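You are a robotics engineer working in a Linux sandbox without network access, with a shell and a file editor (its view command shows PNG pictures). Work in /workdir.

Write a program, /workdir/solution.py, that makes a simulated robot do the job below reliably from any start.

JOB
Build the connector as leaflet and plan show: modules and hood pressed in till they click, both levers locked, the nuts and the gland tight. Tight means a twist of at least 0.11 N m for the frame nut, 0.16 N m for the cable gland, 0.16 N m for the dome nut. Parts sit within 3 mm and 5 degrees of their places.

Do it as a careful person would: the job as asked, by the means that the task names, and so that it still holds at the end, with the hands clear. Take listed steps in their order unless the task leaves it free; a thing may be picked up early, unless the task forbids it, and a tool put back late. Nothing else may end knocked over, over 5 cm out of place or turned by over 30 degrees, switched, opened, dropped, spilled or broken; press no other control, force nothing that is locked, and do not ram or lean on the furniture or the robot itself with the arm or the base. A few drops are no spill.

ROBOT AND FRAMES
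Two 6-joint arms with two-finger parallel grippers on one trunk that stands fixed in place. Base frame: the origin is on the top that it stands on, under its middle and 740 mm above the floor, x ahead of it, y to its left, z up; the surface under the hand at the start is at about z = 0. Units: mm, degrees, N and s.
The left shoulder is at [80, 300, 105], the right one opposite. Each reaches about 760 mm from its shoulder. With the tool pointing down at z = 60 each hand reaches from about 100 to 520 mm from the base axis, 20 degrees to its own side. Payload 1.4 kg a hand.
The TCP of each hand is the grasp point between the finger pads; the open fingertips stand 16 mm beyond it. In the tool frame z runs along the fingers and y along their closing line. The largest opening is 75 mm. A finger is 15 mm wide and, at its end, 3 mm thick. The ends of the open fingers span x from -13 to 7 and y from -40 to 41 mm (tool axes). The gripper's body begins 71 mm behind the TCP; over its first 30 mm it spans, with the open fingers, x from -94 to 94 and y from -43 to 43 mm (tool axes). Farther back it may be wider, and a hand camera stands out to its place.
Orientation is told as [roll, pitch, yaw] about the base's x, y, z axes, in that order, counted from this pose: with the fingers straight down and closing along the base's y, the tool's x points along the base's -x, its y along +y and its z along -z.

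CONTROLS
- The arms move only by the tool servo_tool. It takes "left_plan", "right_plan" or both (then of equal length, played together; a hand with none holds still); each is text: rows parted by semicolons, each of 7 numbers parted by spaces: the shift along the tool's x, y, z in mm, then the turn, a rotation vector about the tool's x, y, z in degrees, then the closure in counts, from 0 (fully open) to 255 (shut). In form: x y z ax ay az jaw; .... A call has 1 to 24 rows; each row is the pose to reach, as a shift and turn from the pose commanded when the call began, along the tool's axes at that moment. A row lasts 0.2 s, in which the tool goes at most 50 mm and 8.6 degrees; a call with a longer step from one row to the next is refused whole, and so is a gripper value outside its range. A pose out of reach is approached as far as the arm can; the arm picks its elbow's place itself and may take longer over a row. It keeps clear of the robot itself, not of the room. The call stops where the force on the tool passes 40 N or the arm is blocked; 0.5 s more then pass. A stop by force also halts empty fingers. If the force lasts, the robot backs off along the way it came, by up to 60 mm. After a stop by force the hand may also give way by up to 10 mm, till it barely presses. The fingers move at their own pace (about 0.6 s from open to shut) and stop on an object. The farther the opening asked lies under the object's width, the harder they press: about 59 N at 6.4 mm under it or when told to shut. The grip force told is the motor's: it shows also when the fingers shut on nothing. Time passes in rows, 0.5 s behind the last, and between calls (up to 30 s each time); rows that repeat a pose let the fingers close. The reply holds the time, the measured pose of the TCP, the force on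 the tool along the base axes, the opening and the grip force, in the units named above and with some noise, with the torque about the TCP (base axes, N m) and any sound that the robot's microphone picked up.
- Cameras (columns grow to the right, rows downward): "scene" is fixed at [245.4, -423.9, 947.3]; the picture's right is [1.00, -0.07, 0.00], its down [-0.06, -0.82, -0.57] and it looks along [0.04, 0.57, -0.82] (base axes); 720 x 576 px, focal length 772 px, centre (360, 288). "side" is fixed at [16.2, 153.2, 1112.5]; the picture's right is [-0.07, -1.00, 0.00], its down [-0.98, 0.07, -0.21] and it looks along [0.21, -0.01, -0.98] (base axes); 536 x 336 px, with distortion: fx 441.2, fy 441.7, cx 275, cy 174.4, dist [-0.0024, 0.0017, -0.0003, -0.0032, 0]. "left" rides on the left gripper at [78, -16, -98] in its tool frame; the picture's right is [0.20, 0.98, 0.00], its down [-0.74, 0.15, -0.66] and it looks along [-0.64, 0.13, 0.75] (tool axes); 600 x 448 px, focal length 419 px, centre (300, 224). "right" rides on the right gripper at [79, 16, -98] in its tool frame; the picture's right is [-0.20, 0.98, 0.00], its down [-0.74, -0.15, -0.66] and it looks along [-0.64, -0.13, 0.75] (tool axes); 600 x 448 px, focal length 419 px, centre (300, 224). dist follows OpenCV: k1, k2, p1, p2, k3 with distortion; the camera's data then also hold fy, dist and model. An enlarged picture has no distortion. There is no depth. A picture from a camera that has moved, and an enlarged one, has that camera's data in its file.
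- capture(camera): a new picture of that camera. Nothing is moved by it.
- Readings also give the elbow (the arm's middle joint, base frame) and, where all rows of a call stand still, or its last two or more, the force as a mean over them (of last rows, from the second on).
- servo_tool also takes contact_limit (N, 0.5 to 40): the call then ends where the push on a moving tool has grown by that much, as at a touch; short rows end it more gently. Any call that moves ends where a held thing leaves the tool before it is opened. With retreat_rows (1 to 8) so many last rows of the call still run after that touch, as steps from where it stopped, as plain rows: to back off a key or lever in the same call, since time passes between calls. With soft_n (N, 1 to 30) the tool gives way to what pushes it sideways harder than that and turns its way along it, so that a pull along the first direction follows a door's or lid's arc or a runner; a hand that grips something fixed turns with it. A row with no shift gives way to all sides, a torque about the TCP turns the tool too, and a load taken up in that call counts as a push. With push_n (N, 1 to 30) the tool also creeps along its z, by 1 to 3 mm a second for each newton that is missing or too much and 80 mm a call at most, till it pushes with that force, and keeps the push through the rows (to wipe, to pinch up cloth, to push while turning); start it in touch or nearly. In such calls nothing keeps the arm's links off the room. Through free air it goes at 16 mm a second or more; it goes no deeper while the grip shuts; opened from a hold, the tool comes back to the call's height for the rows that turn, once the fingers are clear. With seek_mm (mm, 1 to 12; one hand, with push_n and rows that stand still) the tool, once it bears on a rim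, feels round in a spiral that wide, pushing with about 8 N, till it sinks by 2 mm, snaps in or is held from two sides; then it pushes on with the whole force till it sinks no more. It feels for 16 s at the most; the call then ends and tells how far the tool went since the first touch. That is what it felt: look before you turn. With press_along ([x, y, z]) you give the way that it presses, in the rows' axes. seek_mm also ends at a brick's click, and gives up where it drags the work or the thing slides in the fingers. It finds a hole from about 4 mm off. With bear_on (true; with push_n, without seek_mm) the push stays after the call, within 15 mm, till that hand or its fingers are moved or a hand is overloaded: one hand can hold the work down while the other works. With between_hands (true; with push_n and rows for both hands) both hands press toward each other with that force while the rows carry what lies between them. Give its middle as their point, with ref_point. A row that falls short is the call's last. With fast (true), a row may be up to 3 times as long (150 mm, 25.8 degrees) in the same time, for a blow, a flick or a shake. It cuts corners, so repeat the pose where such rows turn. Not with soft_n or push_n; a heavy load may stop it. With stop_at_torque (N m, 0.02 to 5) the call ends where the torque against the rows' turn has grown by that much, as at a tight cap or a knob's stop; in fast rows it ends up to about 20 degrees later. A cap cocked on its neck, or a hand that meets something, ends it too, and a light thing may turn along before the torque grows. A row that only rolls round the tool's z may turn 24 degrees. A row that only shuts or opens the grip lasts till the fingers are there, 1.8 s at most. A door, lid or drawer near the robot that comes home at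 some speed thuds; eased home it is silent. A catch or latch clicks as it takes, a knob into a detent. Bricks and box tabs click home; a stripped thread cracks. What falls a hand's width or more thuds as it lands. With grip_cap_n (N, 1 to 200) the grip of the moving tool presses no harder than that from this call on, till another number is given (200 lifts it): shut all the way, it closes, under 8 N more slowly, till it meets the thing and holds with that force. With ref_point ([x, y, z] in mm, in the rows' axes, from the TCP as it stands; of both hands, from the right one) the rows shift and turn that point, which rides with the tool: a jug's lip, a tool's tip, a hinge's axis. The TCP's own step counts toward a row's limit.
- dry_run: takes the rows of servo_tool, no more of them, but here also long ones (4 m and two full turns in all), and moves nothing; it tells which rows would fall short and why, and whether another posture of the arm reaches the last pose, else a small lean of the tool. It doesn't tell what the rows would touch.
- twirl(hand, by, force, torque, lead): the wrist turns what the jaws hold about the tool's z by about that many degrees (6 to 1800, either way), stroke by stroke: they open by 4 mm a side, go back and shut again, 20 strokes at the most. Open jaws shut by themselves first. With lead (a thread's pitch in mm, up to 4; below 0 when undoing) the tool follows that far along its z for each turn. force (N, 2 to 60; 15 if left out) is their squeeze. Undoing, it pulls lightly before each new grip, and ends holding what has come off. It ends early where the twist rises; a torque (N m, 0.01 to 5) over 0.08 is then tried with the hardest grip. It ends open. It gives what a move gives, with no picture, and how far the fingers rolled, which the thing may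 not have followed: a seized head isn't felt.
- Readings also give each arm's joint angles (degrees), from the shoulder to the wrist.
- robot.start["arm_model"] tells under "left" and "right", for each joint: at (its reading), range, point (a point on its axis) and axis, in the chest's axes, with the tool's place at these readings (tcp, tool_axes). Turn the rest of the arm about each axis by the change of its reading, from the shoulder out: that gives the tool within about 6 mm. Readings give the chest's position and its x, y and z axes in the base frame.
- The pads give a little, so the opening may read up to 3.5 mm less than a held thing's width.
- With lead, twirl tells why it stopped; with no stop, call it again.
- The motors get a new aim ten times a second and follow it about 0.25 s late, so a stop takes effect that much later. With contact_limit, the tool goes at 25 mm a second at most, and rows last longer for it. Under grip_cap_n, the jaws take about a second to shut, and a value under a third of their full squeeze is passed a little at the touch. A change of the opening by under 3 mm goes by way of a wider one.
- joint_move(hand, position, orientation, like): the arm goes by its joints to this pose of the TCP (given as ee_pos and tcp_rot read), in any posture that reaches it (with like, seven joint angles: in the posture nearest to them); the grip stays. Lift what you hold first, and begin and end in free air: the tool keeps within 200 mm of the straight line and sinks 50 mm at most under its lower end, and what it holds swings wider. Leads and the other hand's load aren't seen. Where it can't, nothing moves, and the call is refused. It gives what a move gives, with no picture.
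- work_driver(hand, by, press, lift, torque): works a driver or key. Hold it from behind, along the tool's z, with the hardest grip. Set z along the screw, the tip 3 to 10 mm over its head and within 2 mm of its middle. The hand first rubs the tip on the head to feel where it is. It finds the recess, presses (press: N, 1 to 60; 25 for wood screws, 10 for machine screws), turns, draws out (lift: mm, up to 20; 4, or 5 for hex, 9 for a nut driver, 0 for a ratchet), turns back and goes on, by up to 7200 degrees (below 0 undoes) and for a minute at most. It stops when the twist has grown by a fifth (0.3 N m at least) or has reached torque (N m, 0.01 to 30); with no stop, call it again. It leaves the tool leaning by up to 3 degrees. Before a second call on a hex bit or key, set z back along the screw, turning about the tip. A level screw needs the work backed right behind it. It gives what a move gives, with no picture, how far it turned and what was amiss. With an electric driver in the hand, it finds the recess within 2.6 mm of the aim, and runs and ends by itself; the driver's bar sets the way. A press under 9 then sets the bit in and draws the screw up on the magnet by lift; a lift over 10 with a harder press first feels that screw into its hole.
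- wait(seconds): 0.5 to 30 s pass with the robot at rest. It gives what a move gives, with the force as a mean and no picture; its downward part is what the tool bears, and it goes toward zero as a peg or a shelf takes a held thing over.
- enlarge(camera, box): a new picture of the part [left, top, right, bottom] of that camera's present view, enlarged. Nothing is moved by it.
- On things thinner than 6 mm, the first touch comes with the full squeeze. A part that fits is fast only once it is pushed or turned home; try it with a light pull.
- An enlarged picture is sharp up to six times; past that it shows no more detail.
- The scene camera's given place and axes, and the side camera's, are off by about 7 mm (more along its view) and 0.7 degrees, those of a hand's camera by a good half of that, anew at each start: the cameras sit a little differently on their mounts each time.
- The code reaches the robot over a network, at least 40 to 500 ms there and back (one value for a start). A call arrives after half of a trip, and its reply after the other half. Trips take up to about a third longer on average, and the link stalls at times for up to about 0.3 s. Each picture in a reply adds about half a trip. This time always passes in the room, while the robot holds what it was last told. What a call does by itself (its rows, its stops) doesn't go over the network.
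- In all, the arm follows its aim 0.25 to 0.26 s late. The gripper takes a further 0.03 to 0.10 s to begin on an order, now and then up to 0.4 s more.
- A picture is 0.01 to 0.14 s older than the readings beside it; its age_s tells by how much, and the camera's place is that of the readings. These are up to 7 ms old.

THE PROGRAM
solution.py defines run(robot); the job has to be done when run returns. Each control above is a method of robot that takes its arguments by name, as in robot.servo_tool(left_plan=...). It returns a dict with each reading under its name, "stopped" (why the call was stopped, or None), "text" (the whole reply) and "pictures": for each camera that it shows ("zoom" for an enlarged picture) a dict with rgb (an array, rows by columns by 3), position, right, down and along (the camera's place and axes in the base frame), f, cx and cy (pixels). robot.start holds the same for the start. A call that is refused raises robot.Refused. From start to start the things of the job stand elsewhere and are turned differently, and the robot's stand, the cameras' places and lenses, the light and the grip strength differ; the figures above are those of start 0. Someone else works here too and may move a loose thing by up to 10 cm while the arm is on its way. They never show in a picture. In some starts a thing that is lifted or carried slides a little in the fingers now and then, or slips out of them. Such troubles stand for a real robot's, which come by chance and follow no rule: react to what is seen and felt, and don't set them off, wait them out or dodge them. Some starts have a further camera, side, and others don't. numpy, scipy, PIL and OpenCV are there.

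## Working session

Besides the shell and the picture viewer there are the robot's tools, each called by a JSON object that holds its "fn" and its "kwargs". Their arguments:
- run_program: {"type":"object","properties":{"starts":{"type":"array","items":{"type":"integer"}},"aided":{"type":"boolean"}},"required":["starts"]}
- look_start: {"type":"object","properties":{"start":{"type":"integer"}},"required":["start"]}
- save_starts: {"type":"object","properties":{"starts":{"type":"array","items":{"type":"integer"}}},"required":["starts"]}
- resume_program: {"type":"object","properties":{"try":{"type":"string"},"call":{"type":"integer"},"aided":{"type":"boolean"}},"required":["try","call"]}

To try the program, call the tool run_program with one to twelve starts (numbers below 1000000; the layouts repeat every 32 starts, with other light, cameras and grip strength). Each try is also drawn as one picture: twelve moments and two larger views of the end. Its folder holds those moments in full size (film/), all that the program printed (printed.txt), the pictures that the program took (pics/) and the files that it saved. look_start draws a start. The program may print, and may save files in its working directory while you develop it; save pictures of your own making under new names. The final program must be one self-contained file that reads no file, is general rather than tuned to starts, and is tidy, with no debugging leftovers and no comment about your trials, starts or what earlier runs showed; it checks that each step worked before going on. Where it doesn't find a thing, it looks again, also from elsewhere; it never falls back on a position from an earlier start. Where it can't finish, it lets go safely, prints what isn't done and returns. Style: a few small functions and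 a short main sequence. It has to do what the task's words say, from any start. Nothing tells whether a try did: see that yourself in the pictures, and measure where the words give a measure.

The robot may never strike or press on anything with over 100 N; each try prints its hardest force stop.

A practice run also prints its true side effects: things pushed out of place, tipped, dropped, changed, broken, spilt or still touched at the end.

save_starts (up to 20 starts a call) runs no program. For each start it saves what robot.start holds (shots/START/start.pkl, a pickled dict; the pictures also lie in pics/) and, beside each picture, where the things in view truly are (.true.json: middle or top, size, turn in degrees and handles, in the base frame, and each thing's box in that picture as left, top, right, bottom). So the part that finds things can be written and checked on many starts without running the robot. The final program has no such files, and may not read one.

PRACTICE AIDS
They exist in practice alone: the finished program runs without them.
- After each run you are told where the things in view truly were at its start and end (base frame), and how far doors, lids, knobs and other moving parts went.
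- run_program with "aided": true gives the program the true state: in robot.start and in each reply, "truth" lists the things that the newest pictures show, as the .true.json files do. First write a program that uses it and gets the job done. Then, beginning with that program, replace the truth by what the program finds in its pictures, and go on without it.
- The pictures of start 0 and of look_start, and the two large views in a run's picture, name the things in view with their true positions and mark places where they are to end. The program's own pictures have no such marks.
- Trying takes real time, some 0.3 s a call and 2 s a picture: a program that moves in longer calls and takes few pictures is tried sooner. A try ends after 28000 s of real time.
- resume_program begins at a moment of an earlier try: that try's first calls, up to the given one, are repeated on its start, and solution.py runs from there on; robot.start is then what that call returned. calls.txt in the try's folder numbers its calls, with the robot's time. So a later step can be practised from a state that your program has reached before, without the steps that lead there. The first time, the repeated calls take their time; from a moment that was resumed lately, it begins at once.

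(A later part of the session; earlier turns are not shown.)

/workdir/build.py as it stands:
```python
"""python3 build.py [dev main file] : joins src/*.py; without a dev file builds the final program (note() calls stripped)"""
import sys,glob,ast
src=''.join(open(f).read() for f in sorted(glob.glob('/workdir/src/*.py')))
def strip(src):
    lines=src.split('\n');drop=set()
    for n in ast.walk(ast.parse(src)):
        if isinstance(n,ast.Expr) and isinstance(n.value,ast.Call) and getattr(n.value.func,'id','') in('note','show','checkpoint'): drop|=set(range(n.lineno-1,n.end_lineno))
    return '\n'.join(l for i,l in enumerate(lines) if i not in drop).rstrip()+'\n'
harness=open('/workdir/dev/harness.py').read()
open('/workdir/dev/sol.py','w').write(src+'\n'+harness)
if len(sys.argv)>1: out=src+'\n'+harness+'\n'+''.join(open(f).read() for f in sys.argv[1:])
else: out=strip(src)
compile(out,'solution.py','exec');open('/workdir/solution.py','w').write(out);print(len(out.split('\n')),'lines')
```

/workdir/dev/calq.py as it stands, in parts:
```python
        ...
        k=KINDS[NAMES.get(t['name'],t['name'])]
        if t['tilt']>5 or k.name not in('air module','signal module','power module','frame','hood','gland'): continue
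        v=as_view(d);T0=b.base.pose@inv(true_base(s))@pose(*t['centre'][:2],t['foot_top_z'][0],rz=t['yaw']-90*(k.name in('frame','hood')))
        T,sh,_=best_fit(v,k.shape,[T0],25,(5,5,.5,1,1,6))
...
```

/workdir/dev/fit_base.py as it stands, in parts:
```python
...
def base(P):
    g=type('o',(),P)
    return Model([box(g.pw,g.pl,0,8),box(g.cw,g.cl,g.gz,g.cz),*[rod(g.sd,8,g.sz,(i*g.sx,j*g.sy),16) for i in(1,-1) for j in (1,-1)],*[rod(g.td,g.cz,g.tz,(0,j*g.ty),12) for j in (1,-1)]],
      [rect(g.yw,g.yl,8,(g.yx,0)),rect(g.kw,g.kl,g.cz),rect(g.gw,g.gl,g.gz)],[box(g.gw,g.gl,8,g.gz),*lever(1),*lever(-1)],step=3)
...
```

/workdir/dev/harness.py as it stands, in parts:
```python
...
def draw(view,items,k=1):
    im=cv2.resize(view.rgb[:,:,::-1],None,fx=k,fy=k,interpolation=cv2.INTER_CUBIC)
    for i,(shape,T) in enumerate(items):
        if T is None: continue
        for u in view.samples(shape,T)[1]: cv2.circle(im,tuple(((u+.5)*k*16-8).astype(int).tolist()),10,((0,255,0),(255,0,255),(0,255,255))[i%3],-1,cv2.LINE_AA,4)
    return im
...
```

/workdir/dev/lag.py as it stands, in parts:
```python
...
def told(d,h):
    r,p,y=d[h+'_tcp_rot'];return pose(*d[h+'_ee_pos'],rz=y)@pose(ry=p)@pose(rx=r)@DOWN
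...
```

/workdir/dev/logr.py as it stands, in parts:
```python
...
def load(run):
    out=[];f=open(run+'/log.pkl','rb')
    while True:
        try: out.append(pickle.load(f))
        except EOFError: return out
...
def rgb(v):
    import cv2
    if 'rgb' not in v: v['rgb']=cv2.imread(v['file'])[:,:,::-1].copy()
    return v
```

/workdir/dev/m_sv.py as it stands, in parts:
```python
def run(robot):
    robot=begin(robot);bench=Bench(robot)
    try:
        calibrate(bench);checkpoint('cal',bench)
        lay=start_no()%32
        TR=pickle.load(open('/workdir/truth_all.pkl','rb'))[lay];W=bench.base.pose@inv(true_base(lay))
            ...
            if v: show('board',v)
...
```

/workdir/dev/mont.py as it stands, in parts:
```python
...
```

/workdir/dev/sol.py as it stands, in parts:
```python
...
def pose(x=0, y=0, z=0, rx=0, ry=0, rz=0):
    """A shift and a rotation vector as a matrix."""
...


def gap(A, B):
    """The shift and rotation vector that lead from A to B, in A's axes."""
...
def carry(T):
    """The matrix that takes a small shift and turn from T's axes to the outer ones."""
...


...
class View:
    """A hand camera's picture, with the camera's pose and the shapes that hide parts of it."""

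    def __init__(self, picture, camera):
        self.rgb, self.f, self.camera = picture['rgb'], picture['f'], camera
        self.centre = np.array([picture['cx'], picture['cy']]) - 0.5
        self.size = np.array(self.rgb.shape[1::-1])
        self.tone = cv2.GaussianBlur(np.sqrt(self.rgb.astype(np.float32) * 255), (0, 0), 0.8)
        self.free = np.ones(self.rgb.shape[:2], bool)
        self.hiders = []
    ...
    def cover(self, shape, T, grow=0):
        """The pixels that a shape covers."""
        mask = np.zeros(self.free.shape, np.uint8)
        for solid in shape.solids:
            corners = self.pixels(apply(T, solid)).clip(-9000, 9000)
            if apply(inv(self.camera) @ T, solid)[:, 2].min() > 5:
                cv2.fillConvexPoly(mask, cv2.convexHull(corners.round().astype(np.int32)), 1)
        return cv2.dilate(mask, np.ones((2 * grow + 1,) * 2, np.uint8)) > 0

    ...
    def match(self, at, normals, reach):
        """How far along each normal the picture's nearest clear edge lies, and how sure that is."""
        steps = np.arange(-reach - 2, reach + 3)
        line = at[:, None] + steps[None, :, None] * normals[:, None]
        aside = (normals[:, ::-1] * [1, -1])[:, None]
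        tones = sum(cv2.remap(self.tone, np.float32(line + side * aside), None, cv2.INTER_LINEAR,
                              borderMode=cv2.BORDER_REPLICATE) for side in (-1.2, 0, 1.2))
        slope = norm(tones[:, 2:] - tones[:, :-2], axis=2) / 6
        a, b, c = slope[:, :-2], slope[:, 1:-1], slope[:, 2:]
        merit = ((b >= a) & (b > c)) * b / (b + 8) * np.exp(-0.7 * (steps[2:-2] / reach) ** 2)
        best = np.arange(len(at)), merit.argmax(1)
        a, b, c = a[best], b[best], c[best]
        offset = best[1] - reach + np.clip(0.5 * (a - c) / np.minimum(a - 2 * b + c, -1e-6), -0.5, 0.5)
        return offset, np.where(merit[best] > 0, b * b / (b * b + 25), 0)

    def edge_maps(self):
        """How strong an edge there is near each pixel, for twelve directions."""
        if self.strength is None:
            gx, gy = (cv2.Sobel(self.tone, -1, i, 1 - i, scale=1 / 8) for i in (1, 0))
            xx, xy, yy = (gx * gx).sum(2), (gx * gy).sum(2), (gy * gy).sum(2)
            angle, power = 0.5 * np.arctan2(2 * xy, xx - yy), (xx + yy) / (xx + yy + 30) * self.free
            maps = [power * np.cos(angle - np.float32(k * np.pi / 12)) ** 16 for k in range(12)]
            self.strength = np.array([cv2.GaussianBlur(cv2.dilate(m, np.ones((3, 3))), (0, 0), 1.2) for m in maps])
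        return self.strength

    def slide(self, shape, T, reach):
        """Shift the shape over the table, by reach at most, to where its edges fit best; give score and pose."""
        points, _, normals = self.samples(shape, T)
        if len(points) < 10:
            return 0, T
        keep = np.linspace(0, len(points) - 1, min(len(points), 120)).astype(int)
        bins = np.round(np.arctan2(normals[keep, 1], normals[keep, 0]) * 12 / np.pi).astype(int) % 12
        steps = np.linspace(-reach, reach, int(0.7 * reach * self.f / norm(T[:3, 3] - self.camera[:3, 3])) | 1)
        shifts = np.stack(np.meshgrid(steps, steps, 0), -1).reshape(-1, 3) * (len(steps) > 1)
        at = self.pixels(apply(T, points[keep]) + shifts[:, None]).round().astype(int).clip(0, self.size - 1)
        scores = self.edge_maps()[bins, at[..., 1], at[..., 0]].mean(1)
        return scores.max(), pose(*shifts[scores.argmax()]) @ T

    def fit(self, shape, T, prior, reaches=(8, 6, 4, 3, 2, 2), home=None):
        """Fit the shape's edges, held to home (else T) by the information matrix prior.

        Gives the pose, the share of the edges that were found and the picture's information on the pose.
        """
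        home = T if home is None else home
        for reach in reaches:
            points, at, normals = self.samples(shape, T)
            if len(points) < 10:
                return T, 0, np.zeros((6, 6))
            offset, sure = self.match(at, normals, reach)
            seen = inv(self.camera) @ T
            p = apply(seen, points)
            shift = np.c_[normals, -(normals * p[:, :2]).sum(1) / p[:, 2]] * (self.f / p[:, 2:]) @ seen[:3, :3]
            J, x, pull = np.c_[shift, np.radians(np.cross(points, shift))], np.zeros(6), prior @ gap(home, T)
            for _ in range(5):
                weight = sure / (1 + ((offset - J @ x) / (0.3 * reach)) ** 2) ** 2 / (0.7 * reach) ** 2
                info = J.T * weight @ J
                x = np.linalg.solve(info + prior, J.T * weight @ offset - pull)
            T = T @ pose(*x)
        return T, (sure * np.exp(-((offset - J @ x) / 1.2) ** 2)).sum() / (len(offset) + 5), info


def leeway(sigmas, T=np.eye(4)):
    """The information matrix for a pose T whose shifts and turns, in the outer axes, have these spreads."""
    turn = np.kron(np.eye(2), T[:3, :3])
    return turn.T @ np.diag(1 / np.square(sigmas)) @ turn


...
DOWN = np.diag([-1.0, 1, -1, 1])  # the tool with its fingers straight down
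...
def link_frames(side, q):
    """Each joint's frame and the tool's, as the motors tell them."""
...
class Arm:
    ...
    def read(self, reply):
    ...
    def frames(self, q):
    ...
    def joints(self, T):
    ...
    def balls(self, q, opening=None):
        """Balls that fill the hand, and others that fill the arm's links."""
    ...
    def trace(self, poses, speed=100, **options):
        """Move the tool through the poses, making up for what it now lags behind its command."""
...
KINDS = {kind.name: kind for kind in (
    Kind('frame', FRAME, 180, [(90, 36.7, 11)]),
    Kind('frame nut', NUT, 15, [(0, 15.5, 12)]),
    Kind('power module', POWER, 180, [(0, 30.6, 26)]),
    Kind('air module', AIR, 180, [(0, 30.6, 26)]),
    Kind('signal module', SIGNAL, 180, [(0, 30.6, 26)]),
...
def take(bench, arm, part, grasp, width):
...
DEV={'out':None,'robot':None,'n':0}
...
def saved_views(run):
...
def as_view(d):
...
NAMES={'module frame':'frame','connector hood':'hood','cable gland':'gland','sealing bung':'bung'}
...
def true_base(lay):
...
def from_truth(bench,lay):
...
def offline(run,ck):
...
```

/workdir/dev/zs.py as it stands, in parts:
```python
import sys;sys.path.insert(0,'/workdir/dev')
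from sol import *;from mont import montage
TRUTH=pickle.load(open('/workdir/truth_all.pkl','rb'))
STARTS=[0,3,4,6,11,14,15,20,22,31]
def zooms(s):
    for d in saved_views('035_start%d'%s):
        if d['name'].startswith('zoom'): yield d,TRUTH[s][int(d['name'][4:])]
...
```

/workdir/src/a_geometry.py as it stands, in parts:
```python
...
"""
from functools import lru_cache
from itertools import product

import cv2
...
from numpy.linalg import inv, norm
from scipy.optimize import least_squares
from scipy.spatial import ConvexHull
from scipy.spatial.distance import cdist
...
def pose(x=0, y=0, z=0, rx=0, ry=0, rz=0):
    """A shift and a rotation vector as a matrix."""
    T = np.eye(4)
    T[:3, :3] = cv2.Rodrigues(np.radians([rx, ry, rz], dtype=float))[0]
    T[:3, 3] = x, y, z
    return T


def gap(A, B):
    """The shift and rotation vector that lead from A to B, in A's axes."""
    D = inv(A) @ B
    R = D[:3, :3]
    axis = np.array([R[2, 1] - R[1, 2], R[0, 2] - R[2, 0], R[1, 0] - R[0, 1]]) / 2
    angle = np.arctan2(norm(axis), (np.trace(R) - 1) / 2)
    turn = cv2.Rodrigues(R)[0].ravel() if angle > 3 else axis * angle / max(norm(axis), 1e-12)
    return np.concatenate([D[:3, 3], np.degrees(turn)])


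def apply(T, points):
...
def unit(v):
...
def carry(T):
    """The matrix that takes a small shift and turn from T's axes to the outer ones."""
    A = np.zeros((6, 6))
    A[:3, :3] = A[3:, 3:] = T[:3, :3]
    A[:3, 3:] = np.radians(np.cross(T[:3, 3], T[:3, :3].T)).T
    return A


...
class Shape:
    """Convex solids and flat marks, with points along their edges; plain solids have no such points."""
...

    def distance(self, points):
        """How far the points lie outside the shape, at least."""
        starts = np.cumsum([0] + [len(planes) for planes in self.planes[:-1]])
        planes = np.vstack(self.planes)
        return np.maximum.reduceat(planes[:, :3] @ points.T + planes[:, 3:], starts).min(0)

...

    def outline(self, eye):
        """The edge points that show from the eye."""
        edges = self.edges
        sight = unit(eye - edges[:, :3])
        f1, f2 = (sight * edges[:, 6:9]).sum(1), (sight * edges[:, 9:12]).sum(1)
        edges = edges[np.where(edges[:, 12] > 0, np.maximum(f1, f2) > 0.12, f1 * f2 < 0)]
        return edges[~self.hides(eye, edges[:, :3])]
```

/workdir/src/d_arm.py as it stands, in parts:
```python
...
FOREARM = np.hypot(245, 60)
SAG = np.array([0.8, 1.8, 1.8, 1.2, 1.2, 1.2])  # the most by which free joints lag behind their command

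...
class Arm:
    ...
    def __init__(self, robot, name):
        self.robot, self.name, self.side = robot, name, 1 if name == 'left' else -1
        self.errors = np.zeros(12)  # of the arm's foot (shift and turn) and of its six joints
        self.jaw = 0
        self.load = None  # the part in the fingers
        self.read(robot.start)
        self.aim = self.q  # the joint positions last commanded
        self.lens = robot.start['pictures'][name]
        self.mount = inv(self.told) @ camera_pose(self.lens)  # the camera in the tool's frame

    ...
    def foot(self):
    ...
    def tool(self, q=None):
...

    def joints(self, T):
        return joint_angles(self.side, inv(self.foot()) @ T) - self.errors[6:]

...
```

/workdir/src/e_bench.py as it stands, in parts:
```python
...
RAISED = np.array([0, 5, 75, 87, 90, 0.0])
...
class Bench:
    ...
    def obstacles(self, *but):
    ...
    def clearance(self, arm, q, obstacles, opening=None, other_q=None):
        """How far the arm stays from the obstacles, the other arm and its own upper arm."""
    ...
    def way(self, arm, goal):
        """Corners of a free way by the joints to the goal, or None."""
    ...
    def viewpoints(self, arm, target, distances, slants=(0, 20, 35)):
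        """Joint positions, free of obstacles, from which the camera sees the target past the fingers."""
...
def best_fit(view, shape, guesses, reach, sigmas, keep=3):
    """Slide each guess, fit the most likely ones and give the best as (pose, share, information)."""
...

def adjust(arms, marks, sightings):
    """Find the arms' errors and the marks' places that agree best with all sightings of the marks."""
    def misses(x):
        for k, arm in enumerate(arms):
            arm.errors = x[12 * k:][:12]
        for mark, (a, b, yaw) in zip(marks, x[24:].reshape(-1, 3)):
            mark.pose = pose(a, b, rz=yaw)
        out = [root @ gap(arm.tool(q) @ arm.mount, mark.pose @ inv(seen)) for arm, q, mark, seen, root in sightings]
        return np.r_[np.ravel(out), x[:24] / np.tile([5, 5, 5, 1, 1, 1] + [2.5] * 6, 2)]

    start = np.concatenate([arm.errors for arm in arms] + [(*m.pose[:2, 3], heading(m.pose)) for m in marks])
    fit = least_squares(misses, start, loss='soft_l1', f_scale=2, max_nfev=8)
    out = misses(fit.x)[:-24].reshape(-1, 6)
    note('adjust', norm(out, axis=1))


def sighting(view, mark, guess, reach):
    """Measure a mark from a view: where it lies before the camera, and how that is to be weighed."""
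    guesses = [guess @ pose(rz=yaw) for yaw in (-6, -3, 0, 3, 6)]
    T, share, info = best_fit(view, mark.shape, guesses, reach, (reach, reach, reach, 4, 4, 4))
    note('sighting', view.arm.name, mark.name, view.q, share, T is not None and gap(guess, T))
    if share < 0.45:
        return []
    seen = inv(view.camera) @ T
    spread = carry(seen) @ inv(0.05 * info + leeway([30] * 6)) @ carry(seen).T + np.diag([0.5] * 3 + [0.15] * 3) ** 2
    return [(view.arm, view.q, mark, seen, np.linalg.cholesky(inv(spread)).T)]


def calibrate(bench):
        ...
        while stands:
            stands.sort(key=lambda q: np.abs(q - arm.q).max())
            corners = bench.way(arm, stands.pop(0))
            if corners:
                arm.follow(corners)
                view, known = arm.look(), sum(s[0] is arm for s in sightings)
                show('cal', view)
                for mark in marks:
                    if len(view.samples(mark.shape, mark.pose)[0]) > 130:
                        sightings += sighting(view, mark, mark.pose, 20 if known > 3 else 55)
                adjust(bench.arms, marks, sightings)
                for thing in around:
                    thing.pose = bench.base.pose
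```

```bash
cd /workdir && cat > dev/prof.py <<'E'
import sys;sys.path.insert(0,'/workdir/dev')
from zs import *
import cProfile,pstats,timeit
b=offline('035_start6','cal');from_truth(b,6);arm=b.arms[0]
ob=b.obstacles();q=RAISED
for n,f in dict(pose=lambda:pose(1,2,3,4,5,6),frames=lambda:arm.frames(q),ik=lambda:arm.joints(np.eye(4)),balls=lambda:arm.balls(q),clear=lambda:b.clearance(arm,q,ob),gap=lambda:gap(np.eye(4),DOWN@pose(rx=30)),obst=b.obstacles).items(): print(n,round(timeit.timeit(f,number=100)*1e4),'us')
print(sum(map(len,ob.planes)),len(ob.planes),len(arm.balls(q)[0]))
t=time.time();s=list(b.viewpoints(arm,b.base.pose[:3,3],(260,350,440),(0,25,45)));print(len(s),time.time()-t)
t=time.time();[b.way(arm,q) for q in s[::len(s)//5][:5]];print((time.time()-t)/5)
d=[d for d in saved_views('035_start6') if d['name']=='cal'][2];v=as_view(d)
t=time.time();v.edge_maps();print('maps',time.time()-t)
t=time.time();v.slide(b.base.shape,b.base.pose,55);print('slide',time.time()-t)
t=time.time();v.fit(b.base.shape,b.base.pose,leeway([3]*6));print('fit',time.time()-t)
E
python3 dev/prof.py; nproc; python3 -c "import numpy;numpy.show_config()" | grep -i -A2 "name" | head; echo $OMP_NUM_THREADS $OPENBLAS_NUM_THREADS
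```

```text
pose 65 us
frames 784 us
ik 478 us
balls 1401 us
clear 6782 us
gap 332 us
obst 5862 us
704 52 273
53 0.916001558303833
1.4810706615447997
maps 0.49510741233825684
slide 0.2417306900024414
fit 0.13004136085510254
2
      "name": "gcc",
      "linker": "ld.bfd",
      "version": "14.2.1",
--
      "name": "cython",
      "linker": "cython",
      "version": "3.2.1",
--
      "name": "gcc",
      "linker": "ld.bfd",
numpy/__config__.py:155: UserWarning: Install `pyyaml` for better output
  warnings.warn("Install `pyyaml` for better output", stacklevel=1)
```

```bash
cd /workdir && cp -r src src_old && python3 - <<'E'
p='/workdir/src/a_geometry.py';s=open(p).read()
s=s.replace("""from functools import lru_cache
from itertools import product
""","""import math
from functools import cached_property, lru_cache
from itertools import product
""").replace("from scipy.optimize import least_squares\n","")
s=s.replace("""    T = np.eye(4)
    T[:3, :3] = cv2.Rodrigues(np.radians([rx, ry, rz], dtype=float))[0]
    T[:3, 3] = x, y, z
    return T
""","""    angle = math.hypot(rx, ry, rz) or 1e-12
    a, b, c = float(rx) / angle, float(ry) / angle, float(rz) / angle
    s, k = math.sin(math.radians(angle)), 1 - math.cos(math.radians(angle))
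    return np.array([(1 - k * (b * b + c * c), k * a * b - s * c, k * a * c + s * b, x),
                     (k * a * b + s * c, 1 - k * (a * a + c * c), k * b * c - s * a, y),
                     (k * a * c - s * b, k * b * c + s * a, 1 - k * (a * a + b * b), z), (0, 0, 0, 1.0)])
""")
s=s.replace("""    R = D[:3, :3]
    axis = np.array([R[2, 1] - R[1, 2], R[0, 2] - R[2, 0], R[1, 0] - R[0, 1]]) / 2
    angle = np.arctan2(norm(axis), (np.trace(R) - 1) / 2)
    turn = cv2.Rodrigues(R)[0].ravel() if angle > 3 else axis * angle / max(norm(axis), 1e-12)
    return np.concatenate([D[:3, 3], np.degrees(turn)])
""","""    axis = np.array([D[2, 1] - D[1, 2], D[0, 2] - D[2, 0], D[1, 0] - D[0, 1]]) / 2
    sine = math.hypot(*axis) or 1e-12
    angle = math.atan2(sine, D.trace() / 2 - 1)
    turn = cv2.Rodrigues(D[:3, :3])[0].ravel() if angle > 3 else axis * angle / sine
    return np.concatenate([D[:3, 3], np.degrees(turn)])
""")
s=s.replace("""    A[:3, 3:] = np.radians(np.cross(T[:3, 3], T[:3, :3].T)).T
""","""    x, y, z = np.radians(T[:3, 3])
    A[:3, 3:] = np.array([(0, -z, y), (z, 0, -x), (-y, x, 0)]) @ T[:3, :3]
""")
a=s.index("    def distance(self, points):");b=s.index("    def outline(self, eye):")
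s=s[:a]+'''    @cached_property
    def bounds(self):
        """A ball around each solid: middles and radii."""
        middles = np.array([points.mean(0) for points in self.solids])
        return middles, np.array([cdist([m], points).max() for m, points in zip(middles, self.solids)])

    def distance(self, points, most=120):
        """How far the points lie outside the shape, at least; no more than most is told."""
        middles, radii = self.bounds
        near = [self.planes[k] for k in np.flatnonzero(cdist(middles, points).min(1) - radii < most)]
        planes = np.vstack([(0, 0, 0, most), *near])
        starts = np.cumsum([0, 1] + [len(faces) for faces in near])[:-1]
        return np.maximum.reduceat(planes[:, :3] @ points.T + planes[:, 3:], starts).min(0)

    def hides(self, eye, points):
        hidden, (middles, radii) = np.zeros(len(points), bool), self.bounds
        ahead = (middles - eye) @ unit(points - eye).T
        passes = ((middles - eye) ** 2).sum(1)[:, None] - ahead ** 2 < radii[:, None] ** 2
        for k in np.flatnonzero(passes.any(1)):
            planes, rays = self.planes[k], np.flatnonzero(passes[k])
            a = planes[:, :3] @ points[rays].T + planes[:, 3:] + 0.05
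            b = (planes[:, :3] @ eye + planes[:, 3] + 0.05)[:, None]
            t = a / (a - b + 1e-12)
            enter = np.where(a > 0, np.where(b > 0, 9, t), 0).max(0)
            hidden[rays] |= enter < np.where((b > 0) & (a <= 0), t, 1).min(0)
        return hidden

'''+s[b:]
open(p,'w').write(s)
E
cat > src/b_view.py <<'E'
# ---------------------------------------------------------------- pictures

class View:
    """A hand camera's picture, with the camera's pose and the shapes that hide parts of it."""

    def __init__(self, picture, camera):
        self.rgb, self.f, self.camera = picture['rgb'], picture['f'], camera
        self.centre = np.array([picture['cx'], picture['cy']]) - 0.5
        self.size = np.array(self.rgb.shape[1::-1])
        self.tone = cv2.GaussianBlur(np.sqrt(self.rgb.astype(np.float32) * 255), (0, 0), 0.8)
        self.free = np.ones(self.rgb.shape[:2], bool)
        self.hiders = Shape()

    @property
    def eye(self):
        return self.camera[:3, 3]

    def shrunk(self, by):
        """The same view with fewer pixels."""
        cx, cy = (self.centre + 0.5) / by
        small = cv2.resize(self.rgb, None, fx=1 / by, fy=1 / by, interpolation=cv2.INTER_AREA)
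        view = View({'rgb': small, 'f': self.f / by, 'cx': cx, 'cy': cy}, self.camera)
        view.free, view.hiders = cv2.resize(np.uint8(self.free), view.size) > 0, self.hiders
        return view

    def pixels(self, points):
        p = (points - self.eye) @ self.camera[:3, :3]
        return p[..., :2] / np.maximum(p[..., 2:], 1) * self.f + self.centre

    def ground(self, pixel, z=0):
        """Where a pixel's ray reaches the height z."""
        ray = self.camera[:3, :3] @ (*(pixel - self.centre), self.f)
        return self.eye + ray * (z - self.eye[2]) / min(ray[2], -10)

    def cover(self, shape, T=np.eye(4), grow=0):
        """The pixels that a shape covers."""
        mask, seen = np.zeros(self.free.shape, np.uint8), inv(self.camera) @ T
        for solid in shape.solids:
            p = apply(seen, solid)
            if p[:, 2].min() > 5:
                corners = (p[:, :2] / p[:, 2:] * self.f + self.centre).clip(-9000, 9000)
                cv2.fillConvexPoly(mask, cv2.convexHull(corners.round().astype(np.int32)), 1)
        return cv2.dilate(mask, np.ones((2 * grow + 1,) * 2, np.uint8)) > 0

    def edges(self, shape, T):
        """The shape's edge points that no solid hides."""
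        edges = shape.outline(apply(inv(T), self.eye))
        return edges[~self.hiders.hides(self.eye, apply(T, edges[:, :3]))] if self.hiders.solids else edges

    def samples(self, edges, T):
        """Those of the edge points that are in the picture: as they are, as pixels, and the normals there."""
        points = apply(T, edges[:, :3])
        at = self.pixels(points)
        along = self.pixels(points + 0.1 * edges[:, 3:6] @ T[:3, :3].T) - at
        ok = (at > 3).all(1) & (at < self.size - 4).all(1)
        ok &= norm(along, axis=1) * norm(points - self.eye, axis=1) / self.f > 0.02
        ok[ok] = self.free[at[ok, 1].astype(int), at[ok, 0].astype(int)]
        return edges[ok, :3], at[ok], unit(along[ok])[:, ::-1] * [1, -1]

    def match(self, at, normals, reach):
        """How far along each normal the picture's nearest clear edge lies, and how sure that is."""
        steps = np.arange(-reach - 2, reach + 3)
        line = at[:, None] + steps[None, :, None] * normals[:, None]
        aside = (normals[:, ::-1] * [1, -1])[:, None]
        tones = sum(cv2.remap(self.tone, np.float32(line + side * aside), None, cv2.INTER_LINEAR,
                              borderMode=cv2.BORDER_REPLICATE) for side in (-1.2, 0, 1.2))
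        slope = np.sqrt((tones[:, 2:] - tones[:, :-2]) ** 2 @ np.ones(3)) / 6
        a, b, c = slope[:, :-2], slope[:, 1:-1], slope[:, 2:]
        merit = ((b >= a) & (b > c)) * b / (b + 8) * np.exp(-0.7 * (steps[2:-2] / reach) ** 2)
        best = np.arange(len(at)), merit.argmax(1)
        a, b, c = a[best], b[best], c[best]
        offset = best[1] - reach + np.clip(0.5 * (a - c) / np.minimum(a - 2 * b + c, -1e-6), -0.5, 0.5)
        return offset, np.where(merit[best] > 0, b * b / (b * b + 25), 0)

    @cached_property
    def edge_maps(self):
        """How strong an edge there is near each pixel, for twelve directions."""
        gx, gy = (cv2.Sobel(self.tone, -1, i, 1 - i, scale=1 / 8) for i in (1, 0))
        xx, xy, yy = (product_ @ np.ones(3, np.float32) for product_ in (gx * gx, gx * gy, gy * gy))
        power, spread = (xx + yy) / (xx + yy + 30) * self.free, cv2.magnitude(xx - yy, 2 * xy) + 1e-6
        cosine, sine, maps = (xx - yy) / spread, 2 * xy / spread, []
        for k in range(12):
            facing = cv2.addWeighted(cosine, math.cos(k * math.pi / 6) / 2, sine, math.sin(k * math.pi / 6) / 2, 0.5)
            maps.append(cv2.GaussianBlur(cv2.dilate(power * cv2.pow(facing, 8), np.ones((3, 3))), (0, 0), 1.2))
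        return np.array(maps)

    def slide(self, shape, T, reach):
        """Shift the shape over the table, by reach at most, to where its edges fit best; give score and pose."""
        points, _, normals = self.samples(self.edges(shape, T), T)
        if len(points) < 10:
            return 0, T
        keep = np.linspace(0, len(points) - 1, min(len(points), 100)).astype(int)
        bins = np.int32(np.round(np.arctan2(normals[keep, 1], normals[keep, 0]) * 12 / np.pi)) % 12
        steps = np.linspace(-reach, reach, int(0.7 * reach * self.f / norm(T[:3, 3] - self.eye)) | 3)
        shifts = np.stack(np.meshgrid(steps, steps, 0), -1).reshape(-1, 3)
        x, y, z = np.float32(shifts @ self.camera[:3, :3]).T[..., None] + np.float32(
            apply(inv(self.camera) @ T, points[keep])).T[:, None]
        u, v = (np.int32(w / z * np.float32(self.f) + np.float32(c + 0.5)).clip(0, n - 1)
                for w, c, n in zip((x, y), self.centre, self.size.tolist()))
        scores = self.edge_maps.take((bins * self.size[1] + v) * self.size[0] + u).mean(1)
        return scores.max(), pose(*shifts[scores.argmax()]) @ T

    def fit(self, shape, T, prior, reaches=(8, 6, 4, 3, 2, 2), home=None):
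        """Fit the shape's edges, held to home (else T) by the information matrix prior.

        Gives the pose, the share of the edges that were found and the picture's information on the pose.
        """
        home = T if home is None else home
        for turn, reach in enumerate(reaches):
            if turn % 3 == 0:
                edges = self.edges(shape, T)
            points, at, normals = self.samples(edges, T)
            if len(points) < 10:
                return T, 0, np.zeros((6, 6))
            offset, sure = self.match(at, normals, reach)
            seen = inv(self.camera) @ T
            p = apply(seen, points)
            shift = np.column_stack([normals, -(normals * p[:, :2]).sum(1) / p[:, 2]]) * self.f / p[:, 2:] @ seen[:3, :3]
            J, x, pull = np.hstack([shift, np.radians(np.cross(points, shift))]), np.zeros(6), prior @ gap(home, T)
            for _ in range(4):
                weight = sure / (1 + ((offset - J @ x) / (0.3 * reach)) ** 2) ** 2 / (0.7 * reach) ** 2
                info = J.T * weight @ J
                x = np.linalg.solve(info + prior, J.T * weight @ offset - pull)
            T = T @ pose(*x)
        return T, (sure * np.exp(-((offset - J @ x) / 1.2) ** 2)).sum() / (len(offset) + 5), info


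def leeway(sigmas, T=np.eye(4)):
    """The information matrix for a pose T whose shifts and turns, in the outer axes, have these spreads."""
    turn = np.zeros((6, 6))
    turn[:3, :3] = turn[3:, 3:] = T[:3, :3]
    return turn.T / np.square(sigmas) @ turn


E
sed -i 's/view.samples(shape,T)\[1\]/view.samples(view.edges(shape,T),T)[1]/' dev/harness.py
sed -i 's/len(view.samples(mark.shape, mark.pose)\[0\])/len(view.samples(view.edges(mark.shape, mark.pose), mark.pose)[0])/' src/e_bench.py
sed -i 's/v.edge_maps()/v.edge_maps/' dev/prof.py
python3 build.py dev/m_sv.py && python3 dev/prof.py; cat dev/armerr.py | head -40
```

```text
1062 lines
pose 7 us
frames 104 us
ik 152 us
balls 314 us
clear 1422 us
gap 176 us
obst 5962 us
704 52 273
53 0.26054859161376953
0.2643289089202881
maps 0.09944796562194824
slide 0.021313190460205078
fit 0.03387761116027832
import sys;sys.path.insert(0,'/workdir/dev')
from vis import *;from logr import *
import pickle
from scipy.optimize import least_squares
PAR,objs,cams=pickle.load(open('dev/joint.pkl','rb'))
AX=[2,1,1,1,0,2]
def torques(h,q,masses):
    c=chain(h,q);tau=np.zeros(6)
    pts=[(1,(0,0,132),masses[0]),(2,(122,0,45),masses[1]),(3,(20,0,-60),masses[2]),(4,(0,0,-20),masses[3]),(5,(masses[5],0,-50),masses[4])]
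    for j in range(6):
        ax=c[j][:3,AX[j]]*([-SIGN[h],1,1,1,SIGN[h],SIGN[h]][j])
        for l,p,m in pts:
            if l>=j: tau[j]+=ax@np.cross((apply(c[l],p)-c[j][:3,3])/1000,[0,0,-9.81*m])
    return tau
for run,h in (('runs/007_start2','left'),('runs/008_start5','left'),('runs/008_start5','right')):
    V=[v for v in views(run) if v['file'] in cams and v['cam']==h]
    Q=[];TC=[];RC=[]
    for v in V:
        r=v['read'];T=from_rpy(r[h+'_ee_pos'],r[h+'_tcp_rot']);Q.append(ik(h,T));TC.append(inv(cams[v['file']]));RC.append(cam_pose(v))
    Q=np.array(Q);X=[inv(fk(h,q))@c for q,c in zip(Q,RC)];X0=X[0]@nudge(np.mean([gap(X[0],x) for x in X],0))
    print(run,h,len(V),'mount spread',np.std([gap(X0,x) for x in X],0))
    tau=np.array([torques(h,q,[1.2,1.0,.4,.4,.8,0]) for q in Q]);print('tau',tau.mean(0),tau.std(0))
    def res(x,mode):
        out=[]
        for q,t,tc,rc in zip(Q,tau,TC,RC):
            dq=x[:6].copy()
            if mode>0: dq+=x[12:18]*t
            if mode>1: dq+=x[18:24]*np.tanh(t/.03)
            M=fk(h,q+dq)@inv(fk(h,q))@rc@nudge(x[6:12])
            if mode>2: M=nudge(x[24:30])@M
            out.append(gap(M@pose((0,0,200)),tc@pose((0,0,200)))*[1,1,.5,3,3,3])
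        return np.r_[np.ravel(out),x*.05]
    for mode in (0,1,2,3):
        s=least_squares(res,np.zeros(30),args=(mode,),loss='soft_l1')
        r=s.fun[:-30].reshape(-1,6)/[1,1,.5,3,3,3]
        print(mode,'mad',1.48*np.median(np.abs(r),0),'\n    off',s.x[:6],'cam',s.x[6:12],'\n    comp',s.x[12:18],'back',s.x[18:24],'base',s.x[24:])
    pickle.dump((Q,TC,RC,tau),open(f'dev/arm_{run[-1]}{h}.pkl','wb'))
```

```bash
cd /workdir && python3 - <<'E'
p='/workdir/src/e_bench.py';s=open(p).read()
a=s.index("def adjust(");b=s.index("def sighting(")
s=s[:a]+'''def adjust(arms, marks, sightings):
    """Find the arms' errors and the marks' places that agree best with all sightings of the marks."""
    count = len(ERRORS)
    for _ in range(6):
        A = np.diag(1 / np.r_[ERRORS, ERRORS, [30] * 3 * len(marks)] ** 2)
        b = -A @ np.r_[arms[0].errors, arms[1].errors, np.zeros(3 * len(marks))]
        for arm, q, mark, seen, info in sightings:
            camera = arm.tool(q) @ arm.mount
            miss, J = gap(camera, mark.pose @ inv(seen)), np.zeros((6, len(b)))
            J[:, count * arms.index(arm):][:, :count] = arm.effects(q)
            J[:, 2 * count + 3 * marks.index(mark):][:, :3] = -carry(inv(camera) @ mark.pose)[:, [0, 1, 5]]
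            weighted = J.T @ info / np.sqrt(1 + miss @ info @ miss / 9)
            A, b = A + weighted @ J, b + weighted @ miss
        step = np.linalg.solve(A, b)
        for arm, change in zip(arms, step[:2 * count].reshape(2, -1)):
            arm.errors = arm.errors + change
        for mark, (x, y, yaw) in zip(marks, step[2 * count:].reshape(-1, 3)):
            mark.pose = mark.pose @ pose(x, y, rz=yaw)


'''+s[b:]
s=s.replace("np.linalg.cholesky(inv(spread)).T)]","inv(spread))]")
open(p,'w').write(s)
p='/workdir/src/d_arm.py';s=open(p).read()
s=s.replace('''SAG = np.array(''','''ERRORS = np.array([5, 5, 5, 1, 1, 1] + [2.5] * 6)  # spreads of the errors in an arm's foot and joints
SAG = np.array(''')
s=s.replace("self.errors = np.zeros(12)  # of the arm's foot (shift and turn) and of its six joints","self.errors = 0 * ERRORS")
s=s.replace('''    def joints(self, T):''','''    def effects(self, q):
        """How each of the errors shifts and turns the camera, in its own axes."""
        frames = self.frames(q)
        back = inv(frames[-1] @ self.mount)
        axes = ((5, -self.side), (4, 1), (4, 1), (4, 1), (3, self.side), (5, self.side))
        joints = [sign * carry(back @ frame)[:, k] for frame, (k, sign) in zip(frames, axes)]
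        return np.column_stack([carry(back @ self.foot() @ pose(60, 300 * self.side)), *joints])

    def joints(self, T):''')
open(p,'w').write(s)
E
python3 build.py dev/m_sv.py; cat > dev/calstudy.py <<'E'
import sys;sys.path.insert(0,'/workdir/dev')
from zs import *
DEV['out']=open('/dev/null','w')
ALL={}
for s in STARTS:
    b=offline('035_start%d'%s,'cal');marks=b.fixtures[:2];A={a.name:a for a in b.arms}
    marks[1].pose=b.base.pose@pose(-20,-255,rz=90)
    V=[]
    for d in saved_views('035_start%d'%s):
        v=as_view(d);v.arm=A[d['hand']];v.name=d['name'];V.append(v)
    for rnd in range(2):
        S=[];N=[]
        for v in V:
            if v.name.startswith('zoom') or (rnd==0 and v.name!='cal'): continue
            v.camera=v.arm.tool(v.q)@v.arm.mount
            for m in marks:
                if len(v.samples(v.edges(m.shape,m.pose),m.pose)[0])>130:
                    x=sighting(v,m,m.pose,30 if rnd==0 else 15);S+=x;N+=[v.name]*len(x)
            v.__dict__.pop('edge_maps',0)
        for k in range(3): adjust(b.arms,marks,[x for x,n in zip(S,N) if n=='cal'])
    P=[];E={'left':[],'right':[]}
    for v in V:
        if not v.name.startswith('zoom'): continue
        t=TRUTH[s][int(v.name[4:])];k=KINDS[NAMES.get(t['name'],t['name'])];v.camera=v.arm.tool(v.q)@v.arm.mount
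        if t['tilt']>5 or k.name not in('air module','signal module','power module','frame','hood','gland'): continue
        L=inv(true_base(s))@pose(*t['centre'][:2],t['foot_top_z'][0],rz=t['yaw']-90*(k.name in('frame','hood')));T0=b.base.pose@L
        T,sh,_=best_fit(v,k.shape,[T0],14,(9,9,9,2,2,6));v.__dict__.pop('edge_maps',0)
        if sh>.45: P.append((v.arm.name,v.q,k.name,L,inv(v.camera)@T));c=inv(v.camera)@T0;c2=inv(v.camera)@T;E[v.arm.name].append(round(norm(unit(c[:3,3])-unit(c2[:3,3]))*norm(c[:3,3])))
    r=[np.sqrt((m:=gap(a.tool(q)@a.mount,mk.pose@inv(seen)))@info@m) for a,q,mk,seen,info in S]
    print(s,'cal',np.median([x for x,n in zip(r,N) if n=='cal']).round(1),'other',np.median([x for x,n in zip(r,N) if n!='cal']).round(1),len(S),E,gap(b.base.pose,marks[1].pose)[[0,1,5]])
    print('    ',b.arms[0].errors.round(1),b.arms[1].errors.round(1))
    ALL[s]=dict(S=[(a.name,q,mk.name,seen,info,n) for (a,q,mk,seen,info),n in zip(S,N)],P=P,mount={a.name:a.mount for a in b.arms},err={a.name:a.errors for a in b.arms},base=b.base.pose,holder=marks[1].pose)
pickle.dump(ALL,open('dev/calstudy.pkl','wb'))
E
time python3 dev/calstudy.py
```

```text
1075 lines
0 cal 1.3 other 2.8 38 {'left': [2, 6, 2, 4, 3, 1, 2, 1, 3], 'right': [5, 5]} [ -19.92 -255.3    90.03]
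     [-0.2  3.1 -1.8  0.7 -1.1  0.1 -0.5  0.2  0.5  0.9 -1.2  0.5] [ 0.2 -3.1 -1.  -1.  -0.1 -0.1 -0.9 -0.7  0.5  2.4 -1.3  1.5]
3 cal 2.9 other 6.0 40 {'left': [2, 2, 2], 'right': [5, 4, 8, 4, 7, 6, 4, 3, 7, 1, 14]} [ -19.69 -255.84   90.22]
     [ 1.  -0.4 -1.7  1.  -1.  -0.   0.1  0.2 -0.4  0.3  3.2 -3.2] [-1.   0.3  5.1 -0.1  0.1  0.4  2.8 -0.6  2.  -4.3  1.4 -0.7]
4 cal 1.4 other 1.8 39 {'left': [2, 2, 1, 2, 5, 1, 4, 3, 4, 1, 2], 'right': [3, 2]} [ -20.4  -255.91   89.86]
     [ 1.1  3.1 -1.9  1.  -0.   0.3 -1.8  0.4 -0.3  4.2 -1.  -3.4] [-1.1 -3.2  1.2 -0.6  0.2  0.2  1.  -0.2 -0.1 -1.  -1.1  3.6]
6 cal 1.4 other 1.7 44 {'left': [1, 2, 2, 6, 5, 1, 2, 2], 'right': [4, 5, 1]} [ -19.95 -255.5    90.19]
     [ 0.3  1.2 -3.1  0.2 -1.   0.1 -0.5  0.4  0.5  2.3  0.3 -1. ] [-0.3 -1.2 -2.9 -0.6 -0.4  0.   0.3  0.3 -0.8  2.  -0.6 -0.4]
11 cal 1.5 other 2.7 35 {'left': [3, 1], 'right': [2, 4, 4, 5, 6, 4, 2, 1, 4, 3, 6, 3]} [ -20.28 -256.39   90.  ]
     [-0.7  2.2  3.5  0.3 -0.3 -0.2  1.5  0.9 -0.3 -2.5  0.7  3.8] [ 0.7 -2.2 -3.5 -0.4 -0.4 -0.1 -0.5 -0.5 -0.2  1.4  2.3 -1.4]
14 cal 2.0 other 2.2 44 {'left': [0, 1, 1, 1], 'right': [0, 2, 2, 2, 1, 2, 2, 3, 2, 2, 3]} [ -19.93 -255.37   89.82]
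     [-0.7  2.9  4.   0.3 -0.4 -0.1  0.5  0.8  0.1 -2.2 -0.6  0.4] [ 0.7 -2.9 -3.6 -1.  -0.5 -0.2 -1.3 -0.3 -0.7  1.7 -1.   0.8]
15 cal 1.3 other 1.6 26 {'left': [], 'right': [3, 3, 2, 2, 1, 3, 1, 1, 1, 2, 1]} [ -19.6  -255.19   90.1 ]
     [0. 0. 0. 0. 0. 0. 0. 0. 0. 0. 0. 0.] [ 0.   0.   2.2  0.1 -0.5 -0.  -0.   0.2  0.8 -1.3 -1.1 -0.4]
20 cal 1.7 other 2.4 38 {'left': [0, 5, 0, 1, 3, 4, 4, 3, 3, 3, 5], 'right': [1]} [ -20.29 -254.86   90.01]
     [-0.2  1.3  3.8  0.7 -0.9  0.  -0.2  0.5  0.9 -0.8 -1.1 -1.3] [ 0.3 -1.2 -2.1 -0.7 -0.8 -0.1 -0.9  0.3 -0.   1.9 -0.1 -1.2]
22 cal 1.1 other 1.3 42 {'left': [2, 2, 1], 'right': [3, 2, 3, 1, 1, 2, 2, 2, 2, 3, 3, 3, 2, 2]} [ -20.44 -255.2    89.87]
     [-0.4  1.8 -3.1  0.5 -0.9  0.  -0.1  0.3 -0.1  0.4 -0.1  0.1] [ 0.4 -1.8 -0.7  0.1 -1.  -0.2 -1.1  0.5  0.4 -0.3 -3.1  1.2]
31 cal 2.9 other 2.4 43 {'left': [6, 5, 5, 5, 3, 2, 6, 5, 5, 2, 6, 5, 6], 'right': [1]} [ -20.14 -256.62   90.15]
     [  1.7   2.9 -10.4   0.8  -0.5   0.3  -1.9   0.2  -0.2   3.6  -0.2   1.1] [-1.8 -3.   1.9 -0.5  0.2  0.4  2.6 -0.1 -0.6 -2.7  1.9  4.9]
real	2m32.091s
user	2m16.160s
sys	0m12.206s
```

```bash
cd /workdir && cat > dev/calstudy2.py <<'E'
import sys;sys.path.insert(0,'/workdir/dev')
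from sol import *
from scipy.optimize import least_squares
ALL=pickle.load(open('dev/calstudy.pkl','rb'))
AX=[2,1,1,1,0,2]
def torques(side,q,m=(1.2,1.0,.4,.4,.8)):
    c=link_frames(side,q);tau=np.zeros(6)
    pts=[(1,(0,0,132),m[0]),(2,(122,0,45),m[1]),(3,(20,0,-60),m[2]),(4,(0,0,-20),m[3]),(5,(-20,0,-50),m[4])]
    for j in range(6):
        ax=c[j][:3,AX[j]]*([-side,1,1,1,side,side][j])
        for l,p,mm in pts:
            if l>=j: tau[j]+=ax@np.cross((apply(c[l],p)-c[j][:3,3])/1000,[0,0,-9.81*mm])
    return tau
Q0=np.array([0,0,90,70,90,0])
def cam(side,q,t,x,mount,mode):
    dq=x[6:12].copy()
    if 's' in mode: dq[1:5]+=x[12:16]*t[1:5]
    if 'b' in mode: dq[1:]+=x[16:21]*np.tanh(t[1:]/.03)
    if 'g' in mode: dq+=x[21:27]*(q-Q0)/50
    pl=pose(60,300*side)
    return pl@pose(*x[:6])@inv(pl)@link_frames(side,q+dq)[-1]@mount@(pose(*x[27:33]) if 'm' in mode else np.eye(4))
SP=np.array([5,5,5,1,1,1]+[2.5]*6+[.3,.5,1,1]+[1]*5+[1]*6+[1.5]*3+[.5]*3)
for mode in sys.argv[1:]:
    rows=[]
    for s,D in ALL.items():
        for h,side in(('left',1),('right',-1)):
            S=[(q,torques(side,q),D[mk],seen,np.linalg.cholesky(info).T,n) for a,q,mk,seen,info,n in D['S'] if a==h]
            if len(S)<16: continue
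            def res(x,S): return np.array([root@gap(cam(side,q,t,x,D['mount'][h],mode),M@inv(seen)) for q,t,M,seen,root,n in S])
            use=[e for e in S if e[-1]=='cal' or 'a' in mode]
            f=least_squares(lambda x:np.r_[res(x,use).ravel(),x/SP],np.r_[D['err'][h],np.zeros(21)],max_nfev=4,loss='soft_l1',f_scale=3);x=f.x
            r=norm(res(x,S),axis=1);c=np.array([e[-1]=='cal' for e in S])
            pe=[]
            for a,q,k,L,seen in D['P']:
                if a==h:
                    c1=(inv(cam(side,q,torques(side,q),x,D['mount'][h],mode))@D['base']@L)[:3,3];pe.append(norm(unit(c1)-unit(seen[:3,3]))*norm(c1))
            rows.append((np.sqrt(np.mean(r[c]**2)),np.sqrt(np.mean(r[~c]**2)),np.sqrt(np.mean(np.square(pe)))))
            if 'v' in mode: print(s,h,np.round(rows[-1],1),x[12:16],x[16:21],x[21:27],x[27:])
    print(mode,np.nanmean(rows,0),np.nanmax(rows,0))
E
(python3 dev/calstudy2.py - s g 2>/dev/null & python3 dev/calstudy2.py b m sbgmav 2>/dev/null; wait)
```

```text
- [2.37 2.73 2.9 ] [5.83 8.54 6.6 ]
s [1.95 2.68 2.67] [5.75 8.51 7.06]
g [2.02 2.78 2.94] [5.61 8.09 6.47]
b [1.99 2.67 2.67] [5.72 9.26 6.83]
m [1.73 2.19 2.23] [3.91 3.33 3.88]
0 left [1.1 1.6 2. ] [ 0.07  0.02  0.29 -0.15] [0.43 0.09 0.07 0.12 0.02] [-0.12 -0.24  0.02  0.27 -0.31  0.02] [-0.15  0.53  0.71 -0.01 -0.08 -0.07]
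0 right [1.4 0.8 1. ] [-0.02 -0.07  0.29 -0.21] [0.09 0.17 0.24 0.16 0.25] [-0.04 -0.22 -0.07  0.1  -0.28  0.02] [-0.51 -0.99 -0.51 -0.1   0.06  0.29]
3 left [1.3 2.3 1.1] [0.01 0.26 0.31 0.19] [ 0.01 -0.23 -0.04  0.38  0.05] [-0.22  0.02 -0.37 -0.41 -0.08  0.11] [-0.36 -0.1   0.52  0.44  0.07  0.35]
3 right [3.  4.  4.2] [-0.09 -0.05  0.35 -0.09] [ 0.33  0.4   0.23  0.14 -0.04] [ 0.3   0.36 -0.19  0.82  0.45 -0.14] [-3.23  1.09  2.13 -0.33 -1.33  0.72]
4 left [1.  1.1 2. ] [ 0.03 -0.03  0.29  0.49] [0.36 0.06 0.19 0.07 0.19] [0.03 0.38 0.27 0.36 0.11 0.07] [ 0.28  0.04  0.5  -0.07  0.    0.08]
4 right [1.3 1.4 2. ] [0.04 0.1  0.36 0.08] [ 0.36 -0.1   0.05  0.09  0.02] [ 0.   -0.18  0.04  0.2   0.1  -0.02] [-0.2  -0.63  1.   -0.1  -0.06  0.18]
6 left [1.3 1.4 1.5] [0.   0.07 0.49 0.3 ] [ 0.06  0.06 -0.05  0.04 -0.07] [-0.05  0.2  -0.1   0.2  -0.05 -0.02] [-0.4   0.01  0.83  0.1  -0.03  0.13]
6 right [1.2 1.1 2.4] [-0.01  0.11  0.33  0.02] [ 0.1  -0.07  0.04 -0.08  0.13] [-0.22  0.2  -0.12  0.34 -0.03  0.08] [ 0.52  0.23 -0.04 -0.2   0.06 -0.11]
11 right [1.4 1.5 1.3] [-0.01 -0.01  0.7   0.23] [ 0.37  0.1   0.21  0.2  -0.04] [-0.1   0.3   0.08  0.56 -0.02 -0.01] [-0.01 -0.4   1.73 -0.03  0.03 -0.02]
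14 left [3.1 1.5 1.2] [-0.01  0.01  0.31  1.13] [-0.59  0.   -0.06  0.11  0.13] [ 0.18  0.5  -0.   -0.22  0.09  0.17] [-0.41 -0.75 -0.14 -0.1   0.02  0.13]
14 right [1.3 1.6 1.3] [ 0.02 -0.11  0.36  0.61] [-0.03  0.1   0.08  0.09  0.16] [-0.14  0.04 -0.01 -0.07  0.1   0.08] [0.12 0.29 0.55 0.   0.   0.04]
15 right [1.2 1.4 1.4] [-0.04 -0.05  0.17  0.22] [ 0.24  0.12 -0.13  0.11  0.11] [-0.03  0.36 -0.09 -0.25  0.07  0.06] [-0.33 -0.31  0.67  0.05  0.04  0.12]
20 left [1.4 1.2 0.9] [ 0.   -0.13  0.28 -0.43] [0.12 0.22 0.09 0.13 0.02] [-0.15  0.25 -0.12 -0.32 -0.79  0.01] [-0.01 -0.6   0.43 -0.12 -0.07  0.  ]
20 right [1.3 0.9 1.2] [0.05 0.2  0.34 0.3 ] [ 0.31 -0.04  0.04  0.16 -0.07] [-0.15 -0.03 -0.12  0.01 -0.21  0.07] [ 0.52  1.    1.    0.25  0.01 -0.18]
22 left [1.1 1.8 1.4] [-0.04  0.03  0.01  0.57] [-0.06  0.08  0.02 -0.03  0.58] [-0.17  0.27 -0.19 -0.06  0.26  0.26] [ 0.4   0.53  0.98  0.03 -0.06 -0.21]
22 right [2.4 1.1 0.9] [ 0.07  0.3  -0.   -0.42] [ 0.28 -0.16  0.15  0.59 -0.1 ] [ 0.05 -0.12  0.06  0.17 -0.06 -0.01] [ 0.37  0.21  0.59  0.33 -0.03 -0.07]
31 left [1.5 1.7 1.6] [ 0.04  0.02 -0.05 -0.35] [-0.08  0.01  0.19  0.25  0.04] [-0.11  0.11  0.08  0.15  0.2  -0.01] [0.56 0.17 7.33 0.04 0.47 0.14]
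31 right [1.2 1.  0.8] [-0.01  0.11 -0.05  0.42] [ 0.07 -0.12  0.17  0.2  -0.11] [-0.14  0.18 -0.04 -0.1   0.19 -0.01] [ 0.21 -0.53  0.37 -0.13 -0.09  0.07]
sbgmav [1.52 1.52 1.57] [3.06 4.01 4.2 ]
```

```bash
cd /workdir && for s in 3 31 11 4; do echo $s; grep mount runs/035_start$s/dbg.txt; done; python3 dev/mont.py 3 600 runs/035_start31/pics/00[357]_left.png $(ls runs/035_start3/pics/*_right.png | sed -n 2,4p)
```

```text
3
#3 mount left 75 75.10 0.88 [0.34 0.88 3.78 -0.20 -0.02 0.28]
#5 mount left 40 40.20 0.88 [0.11 0.98 4.10 -0.14 0.03 0.35]
#7 mount left 14 13.90 0.85 [0.13 1.03 4.17 -0.14 0.02 0.43]
#11 mount right 75 75.10 0.12 [-0.76 -0.64 1.68 -0.05 0.01 0.04]
#13 mount right 40 40.00 0.07 [0.57 0.35 -0.23 0.03 0.01 -0.00]
#15 mount right 14 14.10 0.12 [-0.06 0.25 1.17 -0.01 -0.02 -0.01]
31
#3 mount left 75 75.00 0.48 [-0.41 -1.50 3.01 -0.11 0.06 0.19]
#5 mount left 40 40.20 0.10 [-0.34 -1.53 2.73 -0.13 0.06 0.21]
#7 mount left 14 14.20 0.08 [-0.67 -1.22 3.47 -0.10 0.06 0.25]
#11 mount right 75 75.10 0.79 [5.97 0.59 -0.97 -0.28 -0.08 0.24]
#13 mount right 40 40.00 0.79 [6.03 0.62 -1.16 -0.30 -0.11 0.25]
#15 mount right 14 14.00 0.84 [6.01 0.64 -1.07 -0.25 -0.12 0.32]
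11
#3 mount left 75 74.90 0.90 [3.80 -0.89 -3.61 0.03 0.02 0.06]
#5 mount left 40 40.20 0.88 [3.57 -0.88 -3.34 0.08 0.11 0.07]
#7 mount left 14 13.90 0.89 [3.68 -0.88 -3.22 0.02 0.15 -0.04]
#11 mount right 75 75.10 0.80 [3.45 -0.09 -3.37 -0.43 0.20 0.34]
#13 mount right 40 40.00 0.86 [3.56 0.06 -3.77 -0.60 0.39 0.44]
#15 mount right 14 14.10 0.68 [3.52 0.03 -3.82 -0.60 0.40 0.34]
4
#3 mount left 75 75.10 0.88 [-1.09 1.17 -2.84 -0.07 0.20 -0.01]
#5 mount left 40 40.10 0.87 [-1.12 1.15 -2.94 -0.08 0.28 -0.06]
#7 mount left 14 13.80 0.87 [-1.04 1.17 -2.79 -0.16 0.32 -0.12]
#11 mount right 75 74.90 0.85 [-3.50 -0.83 -1.09 0.13 0.03 -0.12]
#13 mount right 40 40.00 0.89 [-3.58 -0.82 -0.96 0.16 0.07 -0.09]
#15 mount right 14 14.00 0.88 [-3.58 -0.82 -0.92 0.16 0.08 -0.13]
```

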